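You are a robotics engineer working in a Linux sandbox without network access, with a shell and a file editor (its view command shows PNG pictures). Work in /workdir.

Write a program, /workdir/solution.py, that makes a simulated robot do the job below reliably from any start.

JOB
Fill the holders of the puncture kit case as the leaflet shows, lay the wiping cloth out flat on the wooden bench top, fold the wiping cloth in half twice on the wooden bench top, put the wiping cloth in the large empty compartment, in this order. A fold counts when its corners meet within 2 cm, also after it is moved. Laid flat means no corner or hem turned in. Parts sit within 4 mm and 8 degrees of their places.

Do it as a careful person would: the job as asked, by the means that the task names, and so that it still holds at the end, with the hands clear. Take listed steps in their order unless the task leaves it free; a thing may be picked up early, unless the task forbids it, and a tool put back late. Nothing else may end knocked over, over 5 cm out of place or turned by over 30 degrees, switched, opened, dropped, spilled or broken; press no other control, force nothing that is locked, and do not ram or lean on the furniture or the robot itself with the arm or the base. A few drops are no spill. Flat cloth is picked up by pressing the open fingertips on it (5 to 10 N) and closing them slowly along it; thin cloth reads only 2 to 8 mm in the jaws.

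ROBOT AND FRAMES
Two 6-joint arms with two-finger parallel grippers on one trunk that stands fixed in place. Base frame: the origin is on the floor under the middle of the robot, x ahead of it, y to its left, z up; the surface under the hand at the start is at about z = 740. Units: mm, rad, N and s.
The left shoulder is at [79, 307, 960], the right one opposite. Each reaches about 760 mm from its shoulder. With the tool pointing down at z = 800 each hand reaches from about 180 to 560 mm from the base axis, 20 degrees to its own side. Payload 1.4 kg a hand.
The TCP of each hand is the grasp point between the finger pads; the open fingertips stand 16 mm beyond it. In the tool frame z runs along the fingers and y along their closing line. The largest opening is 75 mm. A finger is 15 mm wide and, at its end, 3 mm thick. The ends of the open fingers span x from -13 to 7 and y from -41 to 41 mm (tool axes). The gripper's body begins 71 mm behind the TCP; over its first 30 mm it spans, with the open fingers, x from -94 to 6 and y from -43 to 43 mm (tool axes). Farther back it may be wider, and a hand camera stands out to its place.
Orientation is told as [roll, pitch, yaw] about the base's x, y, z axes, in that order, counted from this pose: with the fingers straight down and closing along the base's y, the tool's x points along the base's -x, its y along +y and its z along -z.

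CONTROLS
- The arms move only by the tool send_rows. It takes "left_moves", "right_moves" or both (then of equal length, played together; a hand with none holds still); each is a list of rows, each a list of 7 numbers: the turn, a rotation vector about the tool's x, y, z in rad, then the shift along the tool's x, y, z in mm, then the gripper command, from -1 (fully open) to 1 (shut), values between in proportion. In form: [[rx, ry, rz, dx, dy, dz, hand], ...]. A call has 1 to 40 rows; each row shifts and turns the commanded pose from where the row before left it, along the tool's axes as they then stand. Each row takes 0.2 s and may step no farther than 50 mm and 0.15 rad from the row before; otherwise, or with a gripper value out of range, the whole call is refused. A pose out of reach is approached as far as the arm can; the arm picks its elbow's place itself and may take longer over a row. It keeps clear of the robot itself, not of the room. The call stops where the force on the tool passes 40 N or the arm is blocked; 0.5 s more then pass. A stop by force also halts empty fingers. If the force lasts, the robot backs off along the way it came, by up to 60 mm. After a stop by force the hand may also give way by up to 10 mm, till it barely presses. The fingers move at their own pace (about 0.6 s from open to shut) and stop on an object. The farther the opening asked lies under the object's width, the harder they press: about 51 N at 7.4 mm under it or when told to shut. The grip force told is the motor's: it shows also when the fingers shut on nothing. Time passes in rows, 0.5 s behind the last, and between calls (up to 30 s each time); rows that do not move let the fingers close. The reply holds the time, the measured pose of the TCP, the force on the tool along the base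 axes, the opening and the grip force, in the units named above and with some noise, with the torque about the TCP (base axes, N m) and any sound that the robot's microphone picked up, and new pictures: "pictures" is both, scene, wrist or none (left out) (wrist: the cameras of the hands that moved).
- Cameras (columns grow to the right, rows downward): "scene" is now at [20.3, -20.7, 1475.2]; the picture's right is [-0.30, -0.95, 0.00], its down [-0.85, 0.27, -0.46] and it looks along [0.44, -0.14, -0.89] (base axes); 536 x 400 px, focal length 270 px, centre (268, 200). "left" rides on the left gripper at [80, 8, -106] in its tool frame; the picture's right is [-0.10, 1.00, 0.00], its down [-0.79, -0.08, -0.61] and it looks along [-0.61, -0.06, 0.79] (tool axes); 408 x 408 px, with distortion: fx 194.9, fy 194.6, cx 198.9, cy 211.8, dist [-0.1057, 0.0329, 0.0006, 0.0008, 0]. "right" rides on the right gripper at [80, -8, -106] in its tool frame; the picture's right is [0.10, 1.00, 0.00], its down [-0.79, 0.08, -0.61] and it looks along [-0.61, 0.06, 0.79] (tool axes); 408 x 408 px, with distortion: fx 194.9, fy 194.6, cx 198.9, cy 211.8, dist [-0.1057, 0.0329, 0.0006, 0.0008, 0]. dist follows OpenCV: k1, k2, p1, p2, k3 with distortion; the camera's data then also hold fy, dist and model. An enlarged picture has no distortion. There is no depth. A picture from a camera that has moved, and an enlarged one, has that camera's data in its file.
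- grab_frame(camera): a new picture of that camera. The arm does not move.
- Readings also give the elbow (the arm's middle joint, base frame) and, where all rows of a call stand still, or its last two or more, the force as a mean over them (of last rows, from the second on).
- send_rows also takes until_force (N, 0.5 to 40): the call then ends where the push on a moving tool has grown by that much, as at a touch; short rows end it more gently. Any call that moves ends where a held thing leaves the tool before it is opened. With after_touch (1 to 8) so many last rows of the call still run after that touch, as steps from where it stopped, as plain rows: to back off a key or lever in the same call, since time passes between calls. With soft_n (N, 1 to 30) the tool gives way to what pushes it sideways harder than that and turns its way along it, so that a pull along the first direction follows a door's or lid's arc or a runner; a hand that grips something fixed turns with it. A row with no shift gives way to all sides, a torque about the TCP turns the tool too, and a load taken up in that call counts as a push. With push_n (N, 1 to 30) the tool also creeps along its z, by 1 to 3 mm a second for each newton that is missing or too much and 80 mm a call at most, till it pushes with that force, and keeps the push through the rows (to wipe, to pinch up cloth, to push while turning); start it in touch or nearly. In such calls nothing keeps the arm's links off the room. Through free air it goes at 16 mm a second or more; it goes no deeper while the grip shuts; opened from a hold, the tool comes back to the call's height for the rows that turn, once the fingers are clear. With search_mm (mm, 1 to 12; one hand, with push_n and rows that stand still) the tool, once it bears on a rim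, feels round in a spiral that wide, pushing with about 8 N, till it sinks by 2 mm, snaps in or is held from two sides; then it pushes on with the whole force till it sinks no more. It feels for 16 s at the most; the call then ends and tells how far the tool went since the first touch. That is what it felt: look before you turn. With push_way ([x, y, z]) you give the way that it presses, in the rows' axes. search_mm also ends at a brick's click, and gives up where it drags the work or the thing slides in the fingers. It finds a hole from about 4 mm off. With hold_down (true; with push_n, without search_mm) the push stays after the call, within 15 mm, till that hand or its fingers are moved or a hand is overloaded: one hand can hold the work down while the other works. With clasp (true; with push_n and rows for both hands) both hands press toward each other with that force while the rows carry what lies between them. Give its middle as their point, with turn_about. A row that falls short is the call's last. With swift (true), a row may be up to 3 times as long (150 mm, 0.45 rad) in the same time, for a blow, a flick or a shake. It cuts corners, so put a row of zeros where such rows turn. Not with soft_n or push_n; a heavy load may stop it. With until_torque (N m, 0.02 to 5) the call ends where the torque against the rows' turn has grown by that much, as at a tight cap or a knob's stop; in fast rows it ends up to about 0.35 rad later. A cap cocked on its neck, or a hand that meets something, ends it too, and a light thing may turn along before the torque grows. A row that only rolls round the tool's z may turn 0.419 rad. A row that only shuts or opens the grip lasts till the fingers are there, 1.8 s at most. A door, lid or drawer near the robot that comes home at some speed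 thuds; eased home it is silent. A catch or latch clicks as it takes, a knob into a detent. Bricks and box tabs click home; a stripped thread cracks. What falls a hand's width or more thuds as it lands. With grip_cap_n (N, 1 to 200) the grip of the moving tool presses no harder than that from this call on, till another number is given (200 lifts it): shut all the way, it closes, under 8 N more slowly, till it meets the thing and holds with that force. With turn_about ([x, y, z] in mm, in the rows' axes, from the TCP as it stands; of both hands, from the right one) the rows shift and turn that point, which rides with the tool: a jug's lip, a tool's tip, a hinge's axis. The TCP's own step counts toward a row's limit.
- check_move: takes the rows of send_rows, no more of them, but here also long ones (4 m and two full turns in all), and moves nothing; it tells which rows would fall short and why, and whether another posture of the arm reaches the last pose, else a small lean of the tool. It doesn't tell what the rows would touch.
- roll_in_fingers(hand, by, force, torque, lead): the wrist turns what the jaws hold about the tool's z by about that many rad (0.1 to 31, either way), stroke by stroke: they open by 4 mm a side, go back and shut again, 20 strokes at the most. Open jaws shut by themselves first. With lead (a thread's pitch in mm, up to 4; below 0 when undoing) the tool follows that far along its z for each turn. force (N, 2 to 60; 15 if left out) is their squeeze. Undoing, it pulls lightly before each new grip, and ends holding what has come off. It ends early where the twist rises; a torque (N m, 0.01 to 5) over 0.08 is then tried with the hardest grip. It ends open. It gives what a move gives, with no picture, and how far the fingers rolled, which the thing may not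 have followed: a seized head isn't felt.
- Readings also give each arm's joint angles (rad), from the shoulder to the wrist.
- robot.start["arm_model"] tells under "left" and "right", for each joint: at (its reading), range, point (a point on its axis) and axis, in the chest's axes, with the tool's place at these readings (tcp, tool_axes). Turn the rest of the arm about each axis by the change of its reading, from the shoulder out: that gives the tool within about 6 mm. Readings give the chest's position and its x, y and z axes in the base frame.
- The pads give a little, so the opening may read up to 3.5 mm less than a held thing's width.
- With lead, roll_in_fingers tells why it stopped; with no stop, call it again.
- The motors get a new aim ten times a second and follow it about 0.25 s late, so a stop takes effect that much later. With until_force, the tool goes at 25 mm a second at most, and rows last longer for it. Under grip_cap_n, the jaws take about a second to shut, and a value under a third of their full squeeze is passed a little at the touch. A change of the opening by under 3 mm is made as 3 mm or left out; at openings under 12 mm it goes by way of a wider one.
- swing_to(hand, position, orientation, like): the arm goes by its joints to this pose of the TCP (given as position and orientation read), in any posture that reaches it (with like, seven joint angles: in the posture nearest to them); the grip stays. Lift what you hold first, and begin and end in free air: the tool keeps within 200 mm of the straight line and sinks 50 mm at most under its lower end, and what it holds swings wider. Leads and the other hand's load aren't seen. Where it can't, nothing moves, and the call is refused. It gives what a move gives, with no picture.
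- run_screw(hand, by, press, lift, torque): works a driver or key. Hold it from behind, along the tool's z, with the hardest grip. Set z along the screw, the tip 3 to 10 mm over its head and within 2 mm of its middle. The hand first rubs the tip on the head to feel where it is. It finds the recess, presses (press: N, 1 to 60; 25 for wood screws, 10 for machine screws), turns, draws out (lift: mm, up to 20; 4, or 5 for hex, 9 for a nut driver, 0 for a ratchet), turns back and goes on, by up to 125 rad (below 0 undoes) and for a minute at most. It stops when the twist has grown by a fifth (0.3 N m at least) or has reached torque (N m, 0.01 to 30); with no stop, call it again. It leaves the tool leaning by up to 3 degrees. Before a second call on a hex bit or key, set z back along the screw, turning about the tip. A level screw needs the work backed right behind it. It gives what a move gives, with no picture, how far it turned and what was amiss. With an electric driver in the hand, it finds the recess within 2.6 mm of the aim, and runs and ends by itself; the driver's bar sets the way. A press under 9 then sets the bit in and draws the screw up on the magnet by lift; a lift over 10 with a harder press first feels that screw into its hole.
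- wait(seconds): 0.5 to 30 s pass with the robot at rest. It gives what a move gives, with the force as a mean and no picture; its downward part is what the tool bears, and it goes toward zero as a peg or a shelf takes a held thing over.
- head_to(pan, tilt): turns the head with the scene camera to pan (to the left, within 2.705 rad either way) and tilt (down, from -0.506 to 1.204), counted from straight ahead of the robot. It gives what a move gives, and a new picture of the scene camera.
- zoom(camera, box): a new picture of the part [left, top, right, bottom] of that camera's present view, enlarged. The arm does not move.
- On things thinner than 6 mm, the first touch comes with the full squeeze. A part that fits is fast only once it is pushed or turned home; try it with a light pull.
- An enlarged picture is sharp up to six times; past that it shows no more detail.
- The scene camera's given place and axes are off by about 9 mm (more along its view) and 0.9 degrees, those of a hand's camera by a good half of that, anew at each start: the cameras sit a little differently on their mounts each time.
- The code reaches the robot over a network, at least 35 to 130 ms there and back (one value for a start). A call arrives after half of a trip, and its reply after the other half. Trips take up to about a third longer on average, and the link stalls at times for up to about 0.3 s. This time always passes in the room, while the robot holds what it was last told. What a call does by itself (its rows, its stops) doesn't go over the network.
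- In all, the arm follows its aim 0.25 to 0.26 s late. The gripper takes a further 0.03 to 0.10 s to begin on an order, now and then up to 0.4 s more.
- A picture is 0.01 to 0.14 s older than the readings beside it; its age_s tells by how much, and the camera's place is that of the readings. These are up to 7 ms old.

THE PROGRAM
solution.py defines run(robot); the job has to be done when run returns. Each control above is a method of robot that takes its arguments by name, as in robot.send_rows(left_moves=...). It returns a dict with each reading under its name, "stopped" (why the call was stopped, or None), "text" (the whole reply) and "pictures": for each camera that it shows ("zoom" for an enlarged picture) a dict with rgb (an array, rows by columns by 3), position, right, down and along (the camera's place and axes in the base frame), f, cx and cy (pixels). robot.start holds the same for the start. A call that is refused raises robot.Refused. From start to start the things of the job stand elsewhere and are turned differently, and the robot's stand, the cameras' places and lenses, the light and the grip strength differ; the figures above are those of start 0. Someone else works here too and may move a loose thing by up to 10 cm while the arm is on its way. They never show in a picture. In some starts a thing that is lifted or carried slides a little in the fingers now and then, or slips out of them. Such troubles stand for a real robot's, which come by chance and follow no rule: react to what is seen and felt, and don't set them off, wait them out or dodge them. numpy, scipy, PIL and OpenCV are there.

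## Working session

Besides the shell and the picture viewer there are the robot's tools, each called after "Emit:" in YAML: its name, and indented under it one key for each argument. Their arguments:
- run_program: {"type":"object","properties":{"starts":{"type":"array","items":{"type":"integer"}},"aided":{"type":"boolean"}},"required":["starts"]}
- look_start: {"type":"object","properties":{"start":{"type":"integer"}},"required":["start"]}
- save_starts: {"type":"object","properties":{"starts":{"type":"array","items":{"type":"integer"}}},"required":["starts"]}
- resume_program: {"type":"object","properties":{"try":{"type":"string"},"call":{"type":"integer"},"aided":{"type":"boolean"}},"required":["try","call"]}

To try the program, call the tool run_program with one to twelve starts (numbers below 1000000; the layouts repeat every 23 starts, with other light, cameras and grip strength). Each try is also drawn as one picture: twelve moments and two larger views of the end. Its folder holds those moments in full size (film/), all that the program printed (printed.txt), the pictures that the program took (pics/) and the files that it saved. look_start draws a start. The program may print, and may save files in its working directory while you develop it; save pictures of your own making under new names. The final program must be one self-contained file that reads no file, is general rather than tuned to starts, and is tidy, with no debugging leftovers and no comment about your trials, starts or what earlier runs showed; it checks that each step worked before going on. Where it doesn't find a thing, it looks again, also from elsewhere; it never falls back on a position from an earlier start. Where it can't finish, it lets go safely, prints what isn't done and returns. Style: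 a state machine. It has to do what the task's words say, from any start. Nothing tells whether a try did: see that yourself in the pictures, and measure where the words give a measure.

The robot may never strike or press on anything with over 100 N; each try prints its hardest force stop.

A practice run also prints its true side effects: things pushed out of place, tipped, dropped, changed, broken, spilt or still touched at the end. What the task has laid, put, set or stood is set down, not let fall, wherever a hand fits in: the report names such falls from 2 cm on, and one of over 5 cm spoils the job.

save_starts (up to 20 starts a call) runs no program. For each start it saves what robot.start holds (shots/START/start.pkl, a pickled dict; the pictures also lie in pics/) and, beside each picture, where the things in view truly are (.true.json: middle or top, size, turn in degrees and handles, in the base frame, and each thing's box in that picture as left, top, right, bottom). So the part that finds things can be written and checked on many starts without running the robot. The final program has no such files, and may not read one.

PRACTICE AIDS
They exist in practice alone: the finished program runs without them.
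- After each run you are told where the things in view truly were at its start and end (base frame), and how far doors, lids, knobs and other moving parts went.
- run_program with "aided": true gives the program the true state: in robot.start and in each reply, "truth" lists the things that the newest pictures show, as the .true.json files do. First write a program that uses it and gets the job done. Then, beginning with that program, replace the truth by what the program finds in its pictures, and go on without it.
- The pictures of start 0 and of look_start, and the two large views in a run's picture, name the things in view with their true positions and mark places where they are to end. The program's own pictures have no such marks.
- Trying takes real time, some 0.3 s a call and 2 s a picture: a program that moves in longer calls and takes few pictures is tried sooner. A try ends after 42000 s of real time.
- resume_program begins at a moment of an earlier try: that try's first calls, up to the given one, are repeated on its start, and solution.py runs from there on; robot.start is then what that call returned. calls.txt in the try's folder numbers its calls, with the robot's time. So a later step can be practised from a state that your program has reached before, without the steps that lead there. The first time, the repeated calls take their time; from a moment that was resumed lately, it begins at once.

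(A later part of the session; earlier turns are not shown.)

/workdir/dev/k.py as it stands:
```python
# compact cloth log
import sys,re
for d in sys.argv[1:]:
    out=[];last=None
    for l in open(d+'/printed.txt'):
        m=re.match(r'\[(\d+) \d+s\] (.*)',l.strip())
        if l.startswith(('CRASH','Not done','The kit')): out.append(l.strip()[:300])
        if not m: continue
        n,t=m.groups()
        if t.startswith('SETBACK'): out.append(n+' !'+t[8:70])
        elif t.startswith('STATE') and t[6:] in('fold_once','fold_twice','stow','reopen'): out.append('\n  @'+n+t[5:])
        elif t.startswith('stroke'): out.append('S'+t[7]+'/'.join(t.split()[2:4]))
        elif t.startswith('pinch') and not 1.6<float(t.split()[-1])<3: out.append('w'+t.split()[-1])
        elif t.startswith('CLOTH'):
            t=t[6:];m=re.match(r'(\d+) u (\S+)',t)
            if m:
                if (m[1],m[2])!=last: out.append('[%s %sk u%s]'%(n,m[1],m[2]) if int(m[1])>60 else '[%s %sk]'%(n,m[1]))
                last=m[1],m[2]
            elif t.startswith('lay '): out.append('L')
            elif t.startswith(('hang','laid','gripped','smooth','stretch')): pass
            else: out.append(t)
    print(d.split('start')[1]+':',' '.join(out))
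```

Emit:
run_program:
  starts: [93,94,97,101,103,106,109,110,111,112,113,114]
  aided: true

```text
start 93: the program ran to its end; ended at 1136 s after 755 calls; force stops 0; side effects: none; picture: runs/100_start93/film.png
truly, at the start (base frame, mm): puncture kit case middle [389.0, -122.0, 751.0], turned 118.0 degrees; tyre lever middle [337.0, 268.0, 755.0], turned -74.0 degrees; tyre lever middle [330.0, 153.0, 755.0], turned -90.0 degrees; gas cartridge middle [330.0, 197.0, 760.0], turned -90.0 degrees; gas cartridge middle [330.0, 107.0, 760.0], turned -90.0 degrees; patch tin middle [200.0, 114.0, 760.0], turned -90.0 degrees; spoke key middle [200.0, 184.0, 757.0], turned -90.0 degrees; glue bottle middle [225.0, 242.0, 775.0], turned -52.0 degrees; wiping cloth middle [610.0, 237.0, 761.0], its own corners [[646.0, 266.0, 741.0], [678.0, 196.0, 741.0], [530.0, 184.0, 741.0], [574.0, 355.0, 741.0]], 32% lying open; wooden bench top top [540.0, -250.0, 740.0], turned -90.0 degrees; large empty compartment top [304.0, -167.0, 744.0], turned 118.0 degrees; puncture parts board middle [270.0, 175.0, 746.0], turned -90.0 degrees
truly, at the end (base frame, mm): puncture kit case middle [383.0, -137.0, 751.0], turned 119.0 degrees; tyre lever middle [450.0, -124.0, 750.0], turned 119.0 degrees; tyre lever middle [472.0, -165.0, 750.0], turned 119.0 degrees; gas cartridge middle [428.0, -85.0, 755.0], turned 118.0 degrees; gas cartridge middle [405.0, -45.0, 755.0], turned -62.0 degrees; patch tin middle [550.0, -115.0, 755.0], turned 165.0 degrees; spoke key middle [517.0, -53.0, 752.0], turned -141.0 degrees; glue bottle middle [488.0, -1.0, 770.0], turned -156.0 degrees; wiping cloth middle [290.0, -170.0, 749.0], its own corners [[323.0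, -83.0, 748.0], [301.0, -88.0, 757.0], [328.0, -95.0, 760.0], [323.0, -81.0, 745.0]], 26% lying open; wooden bench top top [540.0, -250.0, 740.0], turned -90.0 degrees; large empty compartment top [299.0, -184.0, 744.0], turned 119.0 degrees; puncture parts board middle [270.0, 175.0, 746.0], turned -90.0 degrees

start 94: the program ran to its end; ended at 994 s after 695 calls; force stops 0; side effects: none; picture: runs/100_start94/film.png
truly, at the start (base frame, mm): puncture kit case middle [339.0, -52.0, 751.0], turned -91.0 degrees; tyre lever middle [395.0, 105.0, 755.0], turned -90.0 degrees; tyre lever middle [330.0, 153.0, 755.0], turned -90.0 degrees; gas cartridge middle [330.0, 197.0, 760.0], turned -90.0 degrees; gas cartridge middle [284.0, 100.0, 760.0], turned -61.0 degrees; patch tin middle [349.0, 258.0, 760.0], turned -45.0 degrees; spoke key middle [248.0, 238.0, 757.0], turned 10.0 degrees; glue bottle middle [182.0, 129.0, 775.0], turned -170.0 degrees; wiping cloth middle [555.0, 296.0, 757.0], its own corners [[578.0, 324.0, 744.0], [626.0, 273.0, 741.0], [494.0, 244.0, 741.0], [462.0, 387.0, 739.0]], 27% lying open; wooden bench top top [540.0, -250.0, 740.0], turned -90.0 degrees; large empty compartment top [435.0, -54.0, 744.0], turned -91.0 degrees; puncture parts board middle [270.0, 175.0, 746.0], turned -90.0 degrees
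truly, at the end (base frame, mm): puncture kit case middle [349.0, -53.0, 751.0], turned -91.0 degrees; tyre lever middle [284.0, -29.0, 750.0], turned -90.0 degrees; tyre lever middle [283.0, 18.0, 750.0], turned -90.0 degrees; gas cartridge middle [282.0, -75.0, 755.0], turned -90.0 degrees; gas cartridge middle [284.0, -122.0, 755.0], turned -90.0 degrees; patch tin middle [191.0, 9.0, 755.0], turned -91.0 degrees; spoke key middle [191.0, -62.0, 752.0], turned -16.0 degrees; glue bottle middle [191.0, -120.0, 770.0], turned 168.0 degrees; wiping cloth middle [439.0, -48.0, 748.0], its own corners [[498.0, 25.0, 748.0], [493.0, 16.0, 757.0], [502.0, 8.0, 758.0], [500.0, 21.0, 745.0]], 26% lying open; wooden bench top top [540.0, -250.0, 740.0], turned -90.0 degrees; large empty compartment top [445.0, -54.0, 744.0], turned -91.0 degrees; puncture parts board middle [270.0, 175.0, 746.0], turned -90.0 degrees

start 97: the program ran to its end; ended at 872 s after 597 calls; force stops 0; side effects: none; picture: runs/100_start97/film.png
truly, at the start (base frame, mm): puncture kit case middle [438.0, -147.0, 751.0], turned -87.0 degrees; tyre lever middle [327.0, 201.0, 755.0], turned -78.0 degrees; tyre lever middle [369.0, 103.0, 755.0], turned -94.0 degrees; gas cartridge middle [371.0, 147.0, 760.0], turned -94.0 degrees; gas cartridge middle [366.0, 57.0, 760.0], turned -94.0 degrees; patch tin middle [254.0, 51.0, 760.0], turned -81.0 degrees; spoke key middle [264.0, 117.0, 757.0], turned 52.0 degrees; glue bottle middle [227.0, 219.0, 775.0], turned 13.0 degrees; wiping cloth middle [609.0, 244.0, 756.0], its own corners [[634.0, 284.0, 741.0], [673.0, 223.0, 741.0], [537.0, 170.0, 741.0], [514.0, 338.0, 734.0]], 28% lying open; wooden bench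 top top [590.0, -300.0, 740.0], turned -90.0 degrees; large empty compartment top [533.0, -142.0, 744.0], turned -87.0 degrees; puncture parts board middle [310.0, 129.0, 746.0], turned -94.0 degrees
truly, at the end (base frame, mm): puncture kit case middle [431.0, -154.0, 751.0], turned -85.0 degrees; tyre lever middle [362.0, -138.0, 750.0], turned -85.0 degrees; tyre lever middle [359.0, -92.0, 750.0], turned -85.0 degrees; gas cartridge middle [371.0, -228.0, 755.0], turned 96.0 degrees; gas cartridge middle [366.0, -181.0, 755.0], turned -85.0 degrees; patch tin middle [268.0, -107.0, 755.0], turned -94.0 degrees; spoke key middle [274.0, -177.0, 752.0], turned 32.0 degrees; glue bottle middle [279.0, -235.0, 770.0], turned 2.0 degrees; wiping cloth middle [521.0, -144.0, 748.0], its own corners [[579.0, -73.0, 747.0], [580.0, -72.0, 753.0], [582.0, -74.0, 754.0], [578.0, -77.0, 745.0]], 26% lying open; wooden bench top top [590.0, -300.0, 740.0], turned -90.0 degrees; large empty compartment top [527.0, -146.0, 744.0], turned -85.0 degrees; puncture parts board middle [310.0, 128.0, 746.0], turned -94.0 degrees

start 101: the program ran to its end; ended at 1501 s after 889 calls; force stops 0; side effects: none; picture: runs/100_start101/film.png
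truly, at the start (base frame, mm): puncture kit case middle [404.0, -262.0, 751.0], turned -75.0 degrees; tyre lever middle [338.0, 110.0, 755.0], turned -113.0 degrees; tyre lever middle [380.0, 3.0, 755.0], turned -90.0 degrees; gas cartridge middle [520.0, 53.0, 751.0], turned -37.0 degrees; gas cartridge middle [355.0, -43.0, 760.0], turned 90.0 degrees; patch tin middle [266.0, -28.0, 760.0], turned -91.0 degrees; spoke key middle [451.0, -41.0, 755.0], turned -16.0 degrees; glue bottle middle [237.0, 167.0, 753.0], turned 0.0 degrees; wiping cloth middle [643.0, 116.0, 757.0], its own corners [[665.0, 154.0, 741.0], [726.0, 106.0, 741.0], [583.0, 24.0, 742.0], [556.0, 221.0, 741.0]], 31% lying open; wooden bench top top [590.0, -400.0, 740.0], turned -90.0 degrees; large empty compartment top [497.0, -237.0, 744.0], turned -75.0 degrees; puncture parts board middle [320.0, 25.0, 746.0], turned -90.0 degrees
truly, at the end (base frame, mm): puncture kit case middle [402.0, -263.0, 751.0], turned -74.0 degrees; tyre lever middle [333.0, -258.0, 750.0], turned -74.0 degrees; tyre lever middle [320.0, -213.0, 750.0], turned -74.0 degrees; gas cartridge middle [346.0, -302.0, 755.0], turned 106.0 degrees; gas cartridge middle [359.0, -347.0, 755.0], turned 107.0 degrees; patch tin middle [233.0, -249.0, 755.0], turned -100.0 degrees; spoke key middle [253.0, -316.0, 752.0], turned -21.0 degrees; glue bottle middle [269.0, -372.0, 770.0], turned 79.0 degrees; wiping cloth middle [488.0, -231.0, 748.0], its own corners [[523.0, -146.0, 747.0], [519.0, -142.0, 750.0], [528.0, -151.0, 752.0], [523.0, -147.0, 745.0]], 26% lying open; wooden bench top top [590.0, -400.0, 740.0], turned -90.0 degrees; large empty compartment top [494.0, -237.0, 744.0], turned -74.0 degrees

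start 103: the program ran to its end; ended at 832 s after 589 calls; force stops 0; side effects: none; picture: runs/100_start103/film.png
truly, at the start (base frame, mm): puncture kit case middle [453.0, -28.0, 751.0], turned -99.0 degrees; tyre lever middle [367.0, 325.0, 754.0], turned -34.0 degrees; tyre lever middle [385.0, 202.0, 755.0], turned -92.0 degrees; gas cartridge middle [387.0, 246.0, 760.0], turned -92.0 degrees; gas cartridge middle [383.0, 156.0, 760.0], turned -92.0 degrees; patch tin middle [268.0, 177.0, 760.0], turned 42.0 degrees; spoke key middle [289.0, 240.0, 757.0], turned 93.0 degrees; glue bottle middle [291.0, 293.0, 775.0], turned -9.0 degrees; wiping cloth middle [601.0, 311.0, 757.0], its own corners [[632.0, 347.0, 745.0], [665.0, 295.0, 741.0], [517.0, 282.0, 741.0], [532.0, 416.0, 741.0]], 28% lying open; wooden bench top top [590.0, -200.0, 740.0], turned -90.0 degrees; large empty compartment top [547.0, -44.0, 744.0], turned -99.0 degrees; puncture parts board middle [326.0, 227.0, 746.0], turned -92.0 degrees
truly, at the end (base frame, mm): puncture kit case middle [445.0, -38.0, 751.0], turned -99.0 degrees; tyre lever middle [383.0, -6.0, 750.0], turned -98.0 degrees; tyre lever middle [390.0, 40.0, 750.0], turned -99.0 degrees; gas cartridge middle [369.0, -95.0, 755.0], turned -99.0 degrees; gas cartridge middle [375.0, -49.0, 755.0], turned -98.0 degrees; patch tin middle [298.0, 46.0, 755.0], turned 28.0 degrees; spoke key middle [287.0, -24.0, 752.0], turned 54.0 degrees; glue bottle middle [278.0, -82.0, 770.0], turned -60.0 degrees; wiping cloth middle [525.0, -45.0, 748.0], its own corners [[596.0, 17.0, 748.0], [586.0, 11.0, 757.0], [592.0, -1.0, 760.0], [595.0, 14.0, 745.0]], 26% lying open; wooden bench top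 top [590.0, -200.0, 740.0], turned -90.0 degrees; large empty compartment top [539.0, -52.0, 744.0], turned -99.0 degrees; puncture parts board middle [326.0, 227.0, 746.0], turned -92.0 degrees

start 106: the program ran to its end; ended at 953 s after 623 calls; force stops 0; side effects: none; picture: runs/100_start106/film.png
truly, at the start (base frame, mm): puncture kit case middle [474.0, -106.0, 751.0], turned -79.0 degrees; tyre lever middle [464.0, 243.0, 755.0], turned -94.0 degrees; tyre lever middle [458.0, 154.0, 755.0], turned -94.0 degrees; gas cartridge middle [427.0, 200.0, 760.0], turned 79.0 degrees; gas cartridge middle [455.0, 108.0, 760.0], turned -94.0 degrees; patch tin middle [362.0, 126.0, 760.0], turned 83.0 degrees; spoke key middle [330.0, 193.0, 757.0], turned -94.0 degrees; glue bottle middle [318.0, 270.0, 775.0], turned 12.0 degrees; wiping cloth middle [653.0, 198.0, 759.0], its own corners [[687.0, 237.0, 744.0], [715.0, 177.0, 741.0], [569.0, 144.0, 741.0], [565.0, 292.0, 741.0]], 27% lying open; wooden bench top top [640.0, -250.0, 740.0], turned -90.0 degrees; large empty compartment top [568.0, -87.0, 744.0], turned -79.0 degrees; puncture parts board middle [399.0, 179.0, 746.0], turned -94.0 degrees
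truly, at the end (base frame, mm): puncture kit case middle [453.0, -112.0, 751.0], turned -76.0 degrees; tyre lever middle [372.0, -62.0, 750.0], turned -76.0 degrees; tyre lever middle [383.0, -107.0, 750.0], turned -76.0 degrees; gas cartridge middle [406.0, -195.0, 755.0], turned 103.0 degrees; gas cartridge middle [393.0, -149.0, 755.0], turned -75.0 degrees; patch tin middle [285.0, -92.0, 755.0], turned 49.0 degrees; spoke key middle [303.0, -159.0, 752.0], turned 129.0 degrees; glue bottle middle [317.0, -217.0, 770.0], turned -3.0 degrees; wiping cloth middle [552.0, -77.0, 749.0], its own corners [[597.0, 4.0, 748.0], [588.0, -7.0, 762.0], [601.0, -8.0, 764.0], [597.0, 2.0, 745.0]], 26% lying open; wooden bench top top [640.0, -250.0, 740.0], turned -90.0 degrees; large empty compartment top [547.0, -88.0, 744.0], turned -76.0 degrees; puncture parts board middle [399.0, 180.0, 746.0], turned -94.0 degrees

start 109: the program ran to its end; ended at 788 s after 549 calls; force stops 0; side effects: none; picture: runs/100_start109/film.png
truly, at the start (base frame, mm): puncture kit case middle [409.0, -114.0, 751.0], turned -92.0 degrees; tyre lever middle [371.0, 211.0, 755.0], turned -60.0 degrees; tyre lever middle [351.0, 94.0, 755.0], turned -91.0 degrees; gas cartridge middle [352.0, 138.0, 760.0], turned -91.0 degrees; gas cartridge middle [350.0, 48.0, 760.0], turned -91.0 degrees; patch tin middle [220.0, 57.0, 760.0], turned -91.0 degrees; spoke key middle [221.0, 127.0, 757.0], turned -91.0 degrees; glue bottle middle [232.0, 195.0, 775.0], turned 37.0 degrees; wiping cloth middle [613.0, 208.0, 762.0], its own corners [[634.0, 223.0, 741.0], [677.0, 130.0, 741.0], [525.0, 161.0, 745.0], [582.0, 321.0, 742.0]], 27% lying open; wooden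 bench top top [540.0, -300.0, 740.0], turned -90.0 degrees; large empty compartment top [505.0, -118.0, 744.0], turned -92.0 degrees; puncture parts board middle [291.0, 117.0, 746.0], turned -91.0 degrees
truly, at the end (base frame, mm): puncture kit case middle [417.0, -117.0, 751.0], turned -91.0 degrees; tyre lever middle [353.0, -91.0, 750.0], turned -91.0 degrees; tyre lever middle [354.0, -46.0, 750.0], turned -91.0 degrees; gas cartridge middle [350.0, -183.0, 755.0], turned -91.0 degrees; gas cartridge middle [350.0, -139.0, 755.0], turned -92.0 degrees; patch tin middle [261.0, -52.0, 755.0], turned -117.0 degrees; spoke key middle [259.0, -123.0, 752.0], turned -106.0 degrees; glue bottle middle [258.0, -181.0, 770.0], turned 94.0 degrees; wiping cloth middle [508.0, -114.0, 748.0], its own corners [[571.0, -48.0, 747.0], [570.0, -47.0, 749.0], [574.0, -48.0, 751.0], [570.0, -52.0, 745.0]], 25% lying open; wooden bench top top [540.0, -300.0, 740.0], turned -90.0 degrees; large empty compartment top [513.0, -119.0, 744.0], turned -91.0 degrees; puncture parts board middle [291.0, 117.0, 746.0], turned -91.0 degrees

start 110: the program ran to its end; ended at 2058 s after 1310 calls; force stops 0; side effects: none; picture: runs/100_start110/film.png
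truly, at the start (base frame, mm): puncture kit case middle [446.0, -235.0, 751.0], turned 96.0 degrees; tyre lever middle [417.0, 121.0, 751.0], turned -80.0 degrees; tyre lever middle [401.0, -4.0, 755.0], turned -90.0 degrees; gas cartridge middle [401.0, 40.0, 760.0], turned -90.0 degrees; gas cartridge middle [416.0, -50.0, 760.0], turned -89.0 degrees; patch tin middle [280.0, -66.0, 760.0], turned 153.0 degrees; spoke key middle [314.0, 18.0, 757.0], turned -87.0 degrees; glue bottle middle [291.0, 154.0, 753.0], turned 1.0 degrees; wiping cloth middle [609.0, 127.0, 755.0], its own corners [[681.0, 136.0, 741.0], [662.0, 65.0, 741.0], [499.0, 109.0, 743.0], [626.0, 236.0, 727.0]], 30% lying open; large empty compartment top [350.0, -246.0, 744.0], turned 96.0 degrees; torch middle [438.0, 594.0, 970.0], turned 1.0 degrees; puncture parts board middle [341.0, 18.0, 746.0], turned -90.0 degrees
truly, at the end (base frame, mm): puncture kit case middle [417.0, -643.0, 751.0], turned 99.0 degrees; tyre lever middle [484.0, -655.0, 750.0], turned 99.0 degrees; tyre lever middle [492.0, -700.0, 750.0], turned 99.0 degrees; gas cartridge middle [479.0, -610.0, 755.0], turned 99.0 degrees; gas cartridge middle [471.0, -564.0, 755.0], turned 99.0 degrees; patch tin middle [581.0, -679.0, 755.0], turned 104.0 degrees; spoke key middle [570.0, -609.0, 752.0], turned -127.0 degrees; glue bottle middle [561.0, -551.0, 770.0], turned -29.0 degrees; wiping cloth middle [376.0, -260.0, 751.0], its own corners [[323.0, -144.0, 741.0], [389.0, -254.0, 741.0], [409.0, -403.0, 743.0], [468.0, -239.0, 749.0]], 38% lying open; wooden bench top top [590.0, -400.0, 740.0], turned -90.0 degrees; large empty compartment top [322.0, -658.0, 744.0], turned 99.0 degrees

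start 111: the program ran to its end; ended at 798 s after 566 calls; force stops 0; side effects: none; picture: runs/100_start111/film.png
truly, at the start (base frame, mm): puncture kit case middle [405.0, -140.0, 751.0], turned -102.0 degrees; tyre lever middle [398.0, 185.0, 755.0], turned -89.0 degrees; tyre lever middle [399.0, 95.0, 755.0], turned -89.0 degrees; gas cartridge middle [398.0, 139.0, 760.0], turned -89.0 degrees; gas cartridge middle [399.0, 49.0, 760.0], turned -89.0 degrees; patch tin middle [279.0, 52.0, 760.0], turned 15.0 degrees; spoke key middle [268.0, 125.0, 757.0], turned -89.0 degrees; glue bottle middle [298.0, 195.0, 775.0], turned -83.0 degrees; wiping cloth middle [598.0, 155.0, 759.0], its own corners [[633.0, 175.0, 741.0], [656.0, 104.0, 741.0], [521.0, 88.0, 744.0], [564.0, 282.0, 741.0]], 30% lying open; wooden bench top top [590.0, -300.0, 740.0], turned -90.0 degrees; large empty compartment top [499.0, -160.0, 744.0], turned -102.0 degrees; puncture parts board middle [339.0, 117.0, 746.0], turned -89.0 degrees
truly, at the end (base frame, mm): puncture kit case middle [412.0, -151.0, 751.0], turned -101.0 degrees; tyre lever middle [362.0, -69.0, 750.0], turned -101.0 degrees; tyre lever middle [350.0, -114.0, 750.0], turned -101.0 degrees; gas cartridge middle [332.0, -205.0, 755.0], turned 79.0 degrees; gas cartridge middle [342.0, -161.0, 755.0], turned -101.0 degrees; patch tin middle [269.0, -59.0, 755.0], turned -8.0 degrees; spoke key middle [255.0, -130.0, 752.0], turned -76.0 degrees; glue bottle middle [243.0, -187.0, 770.0], turned -48.0 degrees; wiping cloth middle [501.0, -166.0, 749.0], its own corners [[574.0, -106.0, 747.0], [565.0, -106.0, 757.0], [567.0, -114.0, 750.0], [574.0, -108.0, 745.0]], 25% lying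 open; wooden bench top top [590.0, -300.0, 740.0], turned -90.0 degrees; large empty compartment top [506.0, -170.0, 744.0], turned -101.0 degrees; puncture parts board middle [339.0, 117.0, 746.0], turned -89.0 degrees

start 112: the program ran to its end; ended at 905 s after 597 calls; force stops 0; side effects: none; picture: runs/100_start112/film.png
truly, at the start (base frame, mm): puncture kit case middle [338.0, -192.0, 751.0], turned -77.0 degrees; tyre lever middle [321.0, 177.0, 754.0], turned 158.0 degrees; tyre lever middle [251.0, 43.0, 755.0], turned -3.0 degrees; gas cartridge middle [320.0, 98.0, 760.0], turned -88.0 degrees; gas cartridge middle [358.0, 24.0, 760.0], turned 68.0 degrees; patch tin middle [193.0, 10.0, 760.0], turned -88.0 degrees; spoke key middle [245.0, 138.0, 757.0], turned -81.0 degrees; glue bottle middle [196.0, 158.0, 775.0], turned 34.0 degrees; wiping cloth middle [505.0, 158.0, 756.0], its own corners [[556.0, 178.0, 741.0], [587.0, 119.0, 741.0], [395.0, 121.0, 742.0], [466.0, 283.0, 741.0]], 30% lying open; wooden bench top top [540.0, -350.0, 740.0], turned -90.0 degrees; large empty compartment top [431.0, -170.0, 744.0], turned -77.0 degrees; puncture parts board middle [260.0, 74.0, 746.0], turned -88.0 degrees
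truly, at the end (base frame, mm): puncture kit case middle [344.0, -203.0, 751.0], turned -76.0 degrees; tyre lever middle [276.0, -196.0, 750.0], turned -76.0 degrees; tyre lever middle [265.0, -150.0, 750.0], turned -75.0 degrees; gas cartridge middle [286.0, -240.0, 755.0], turned -75.0 degrees; gas cartridge middle [298.0, -286.0, 755.0], turned -76.0 degrees; patch tin middle [177.0, -182.0, 755.0], turned -39.0 degrees; spoke key middle [194.0, -250.0, 752.0], turned -101.0 degrees; glue bottle middle [208.0, -306.0, 770.0], turned 44.0 degrees; wiping cloth middle [431.0, -170.0, 748.0], its own corners [[473.0, -86.0, 747.0], [468.0, -86.0, 749.0], [476.0, -93.0, 751.0], [473.0, -88.0, 745.0]], 26% lying open; wooden bench top top [540.0, -350.0, 740.0], turned -90.0 degrees; large empty compartment top [437.0, -180.0, 744.0], turned -76.0 degrees

start 113: the program ran to its end; ended at 976 s after 656 calls; force stops 0; side effects: none; picture: runs/100_start113/film.png
truly, at the start (base frame, mm): puncture kit case middle [356.0, -215.0, 751.0], turned -87.0 degrees; tyre lever middle [309.0, 179.0, 754.0], turned 17.0 degrees; tyre lever middle [309.0, 54.0, 755.0], turned -95.0 degrees; gas cartridge middle [313.0, 97.0, 760.0], turned -95.0 degrees; gas cartridge middle [338.0, 3.0, 760.0], turned -101.0 degrees; patch tin middle [177.0, 26.0, 760.0], turned -95.0 degrees; spoke key middle [198.0, 103.0, 757.0], turned 41.0 degrees; glue bottle middle [225.0, 152.0, 775.0], turned -173.0 degrees; wiping cloth middle [576.0, 206.0, 759.0], its own corners [[622.0, 229.0, 741.0], [639.0, 157.0, 741.0], [488.0, 156.0, 744.0], [541.0, 276.0, 692.0]], 26% lying open; wooden bench top top [540.0, -350.0, 740.0], turned -90.0 degrees; large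 empty compartment top [452.0, -210.0, 744.0], turned -87.0 degrees; puncture parts board middle [251.0, 80.0, 746.0], turned -95.0 degrees
truly, at the end (base frame, mm): puncture kit case middle [358.0, -214.0, 751.0], turned -86.0 degrees; tyre lever middle [290.0, -196.0, 750.0], turned -86.0 degrees; tyre lever middle [286.0, -149.0, 750.0], turned -86.0 degrees; gas cartridge middle [294.0, -241.0, 755.0], turned -86.0 degrees; gas cartridge middle [297.0, -288.0, 755.0], turned -86.0 degrees; patch tin middle [197.0, -163.0, 755.0], turned -69.0 degrees; spoke key middle [201.0, -234.0, 752.0], turned 101.0 degrees; glue bottle middle [204.0, -292.0, 770.0], turned 169.0 degrees; wiping cloth middle [443.0, -197.0, 748.0], its own corners [[488.0, -114.0, 747.0], [479.0, -119.0, 757.0], [492.0, -125.0, 750.0], [488.0, -116.0, 745.0]], 26% lying open; wooden bench top top [540.0, -350.0, 740.0], turned -90.0 degrees; large empty compartment top [454.0, -208.0, 744.0], turned -86.0 degrees

start 114: the program ran to its end; ended at 826 s after 534 calls; force stops 0; side effects: none; picture: runs/100_start114/film.png
truly, at the start (base frame, mm): puncture kit case middle [432.0, 53.0, 751.0], turned -95.0 degrees; tyre lever middle [376.0, 385.0, 755.0], turned -91.0 degrees; tyre lever middle [374.0, 295.0, 755.0], turned -91.0 degrees; gas cartridge middle [375.0, 338.0, 760.0], turned -91.0 degrees; gas cartridge middle [373.0, 248.0, 760.0], turned -91.0 degrees; patch tin middle [268.0, 251.0, 760.0], turned -46.0 degrees; spoke key middle [236.0, 325.0, 757.0], turned -61.0 degrees; glue bottle middle [286.0, 395.0, 775.0], turned -111.0 degrees; wiping cloth middle [595.0, 408.0, 756.0], its own corners [[633.0, 449.0, 741.0], [672.0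, 394.0, 741.0], [527.0, 317.0, 741.0], [534.0, 515.0, 741.0]], 30% lying open; wooden bench top top [590.0, -100.0, 740.0], turned -90.0 degrees; large empty compartment top [528.0, 44.0, 744.0], turned -95.0 degrees; puncture parts board middle [314.0, 318.0, 746.0], turned -91.0 degrees
truly, at the end (base frame, mm): puncture kit case middle [440.0, 50.0, 751.0], turned -96.0 degrees; tyre lever middle [381.0, 125.0, 750.0], turned -96.0 degrees; tyre lever middle [377.0, 79.0, 750.0], turned -95.0 degrees; gas cartridge middle [367.0, -12.0, 755.0], turned -95.0 degrees; gas cartridge middle [372.0, 35.0, 755.0], turned -95.0 degrees; patch tin middle [287.0, 127.0, 755.0], turned -63.0 degrees; spoke key middle [281.0, 56.0, 752.0], turned -125.0 degrees; glue bottle middle [276.0, -3.0, 770.0], turned 176.0 degrees; wiping cloth middle [528.0, 36.0, 748.0], its own corners [[595.0, 102.0, 747.0], [591.0, 102.0, 755.0], [599.0, 88.0, 753.0], [595.0, 99.0, 745.0]], 27% lying open; wooden bench top top [590.0, -100.0, 740.0], turned -90.0 degrees; large empty compartment top [535.0, 41.0, 744.0], turned -96.0 degrees; puncture parts board middle [314.0, 318.0, 746.0], turned -91.0 degrees
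```

```bash
cd /workdir && ls src runs | head -80 && wc -l src/*.py
```

```text
runs:
004_start0
005_start0
005_start1
005_start10
005_start11
005_start2
005_start3
005_start4
005_start5
005_start6
005_start7
005_start8
005_start9
006_start4
007_start11
007_start16
007_start8
008_start11
009_start1
009_start4
009_start7
010_start1
010_start4
010_start7
011_start1
012_start7
013_start7
014_start7
015_start1
015_start4
015_start7
016_start1
016_start4
016_start7
017_start7
018_start7
019_start7
020_start7
021_start23
021_start24
021_start25
021_start26
021_start27
021_start28
021_start29
021_start30
021_start31
021_start32
021_start33
021_start34
022_start35
022_start36
022_start37
022_start38
022_start39
022_start40
022_start41
022_start42
022_start43
022_start44
022_start45
023_start7
024_start0
024_start13
024_start2
024_start7
025_start0
025_start1
025_start11
025_start13
025_start14
025_start3
025_start4
025_start7
026_start7
027_start12
027_start7
028_start21
028_start7
   105 src/00_head.py
   140 src/10_arm.py
   214 src/20_view.py
   142 src/30_case.py
    42 src/35_board.py
   236 src/40_parts.py
   199 src/50_cloth.py
    69 src/55_layout.py
   132 src/60_calib.py
   260 src/70_rig.py
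   123 src/80_job.py
   122 src/82_planner.py
   370 src/83_filler.py
   218 src/85_clothhands.py
   284 src/87_clothwork.py
   151 src/90_machine.py
  2807 total
```

```bash
cd /workdir && ls -d runs/100* && python3 dev/k.py runs/100*110* | cut -c1-420
```

```text
runs/100_start101
runs/100_start103
runs/100_start106
runs/100_start109
runs/100_start110
runs/100_start111
runs/100_start112
runs/100_start113
runs/100_start114
runs/100_start93
runs/100_start94
runs/100_start97
110: [521 22k] Sr9/9 [536 38k] Sr6/6 [550 44k] L [580 45k] L [609 36k] Sr6/6 [623 44k] L w3.7 [652 34k] Sr6/6 [666 48k] w1.5 [687 24k] Sr6/6 [701 26k] L L w1.0 [731 25k] Sr6/6 [746 31k] [765 25k] Sr6/6 [779 31k] [798 28k] Sr6/6 [813 28k] L L [832 23k] Sr6/6 [846 27k] L w6.5 w3.2 [875 38k] L [904 50k] Sb2/2 [924 61k u5.1] Sb2/2 [944 62k u5.2] Sr2/2 [958 59k] Sr2/2 [972 56k] Sr6/6 [986 61k u5.0] Sr2/2 [1000 57k] Sr6/6 
  @1058 fold_once [1090 36k] pairs 8 30 -2|-13 -22 0 sides 119 290 138 273 
  @1090 fold_twice [1093 35k] pairs 8 30 -2|-13 -22 0 held -5 21 down gap 32 4 12 1|-4 -10 1|6 14 12|-6 -16 11 [1108 20k] gap 33 1 14 1|-1 -9 1|5 13 14|-6 -18 10 sides 142 149 152 132 
  @1108 reopen Sr6/6 w0.0 [1153 28k] Sr6/6 [1167 27k] L w7.1 [1186 25k] w3.1 [1225 23k] L w3.6 [1244 29k] Sr6/6 [1258 30k] w3.1 [1277 28k] Sr6/6 [1291 27k] L CRASH IndexError('tuple index out of range') [('run', 2949), ('run', 2690), ('trace_end', 2903), ('trace_cloth', 2849), ('unevenness', 1038), ('__get__', 1025), ('sides', 1027), ('__get__', 1025), ('outline', 971)]
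```

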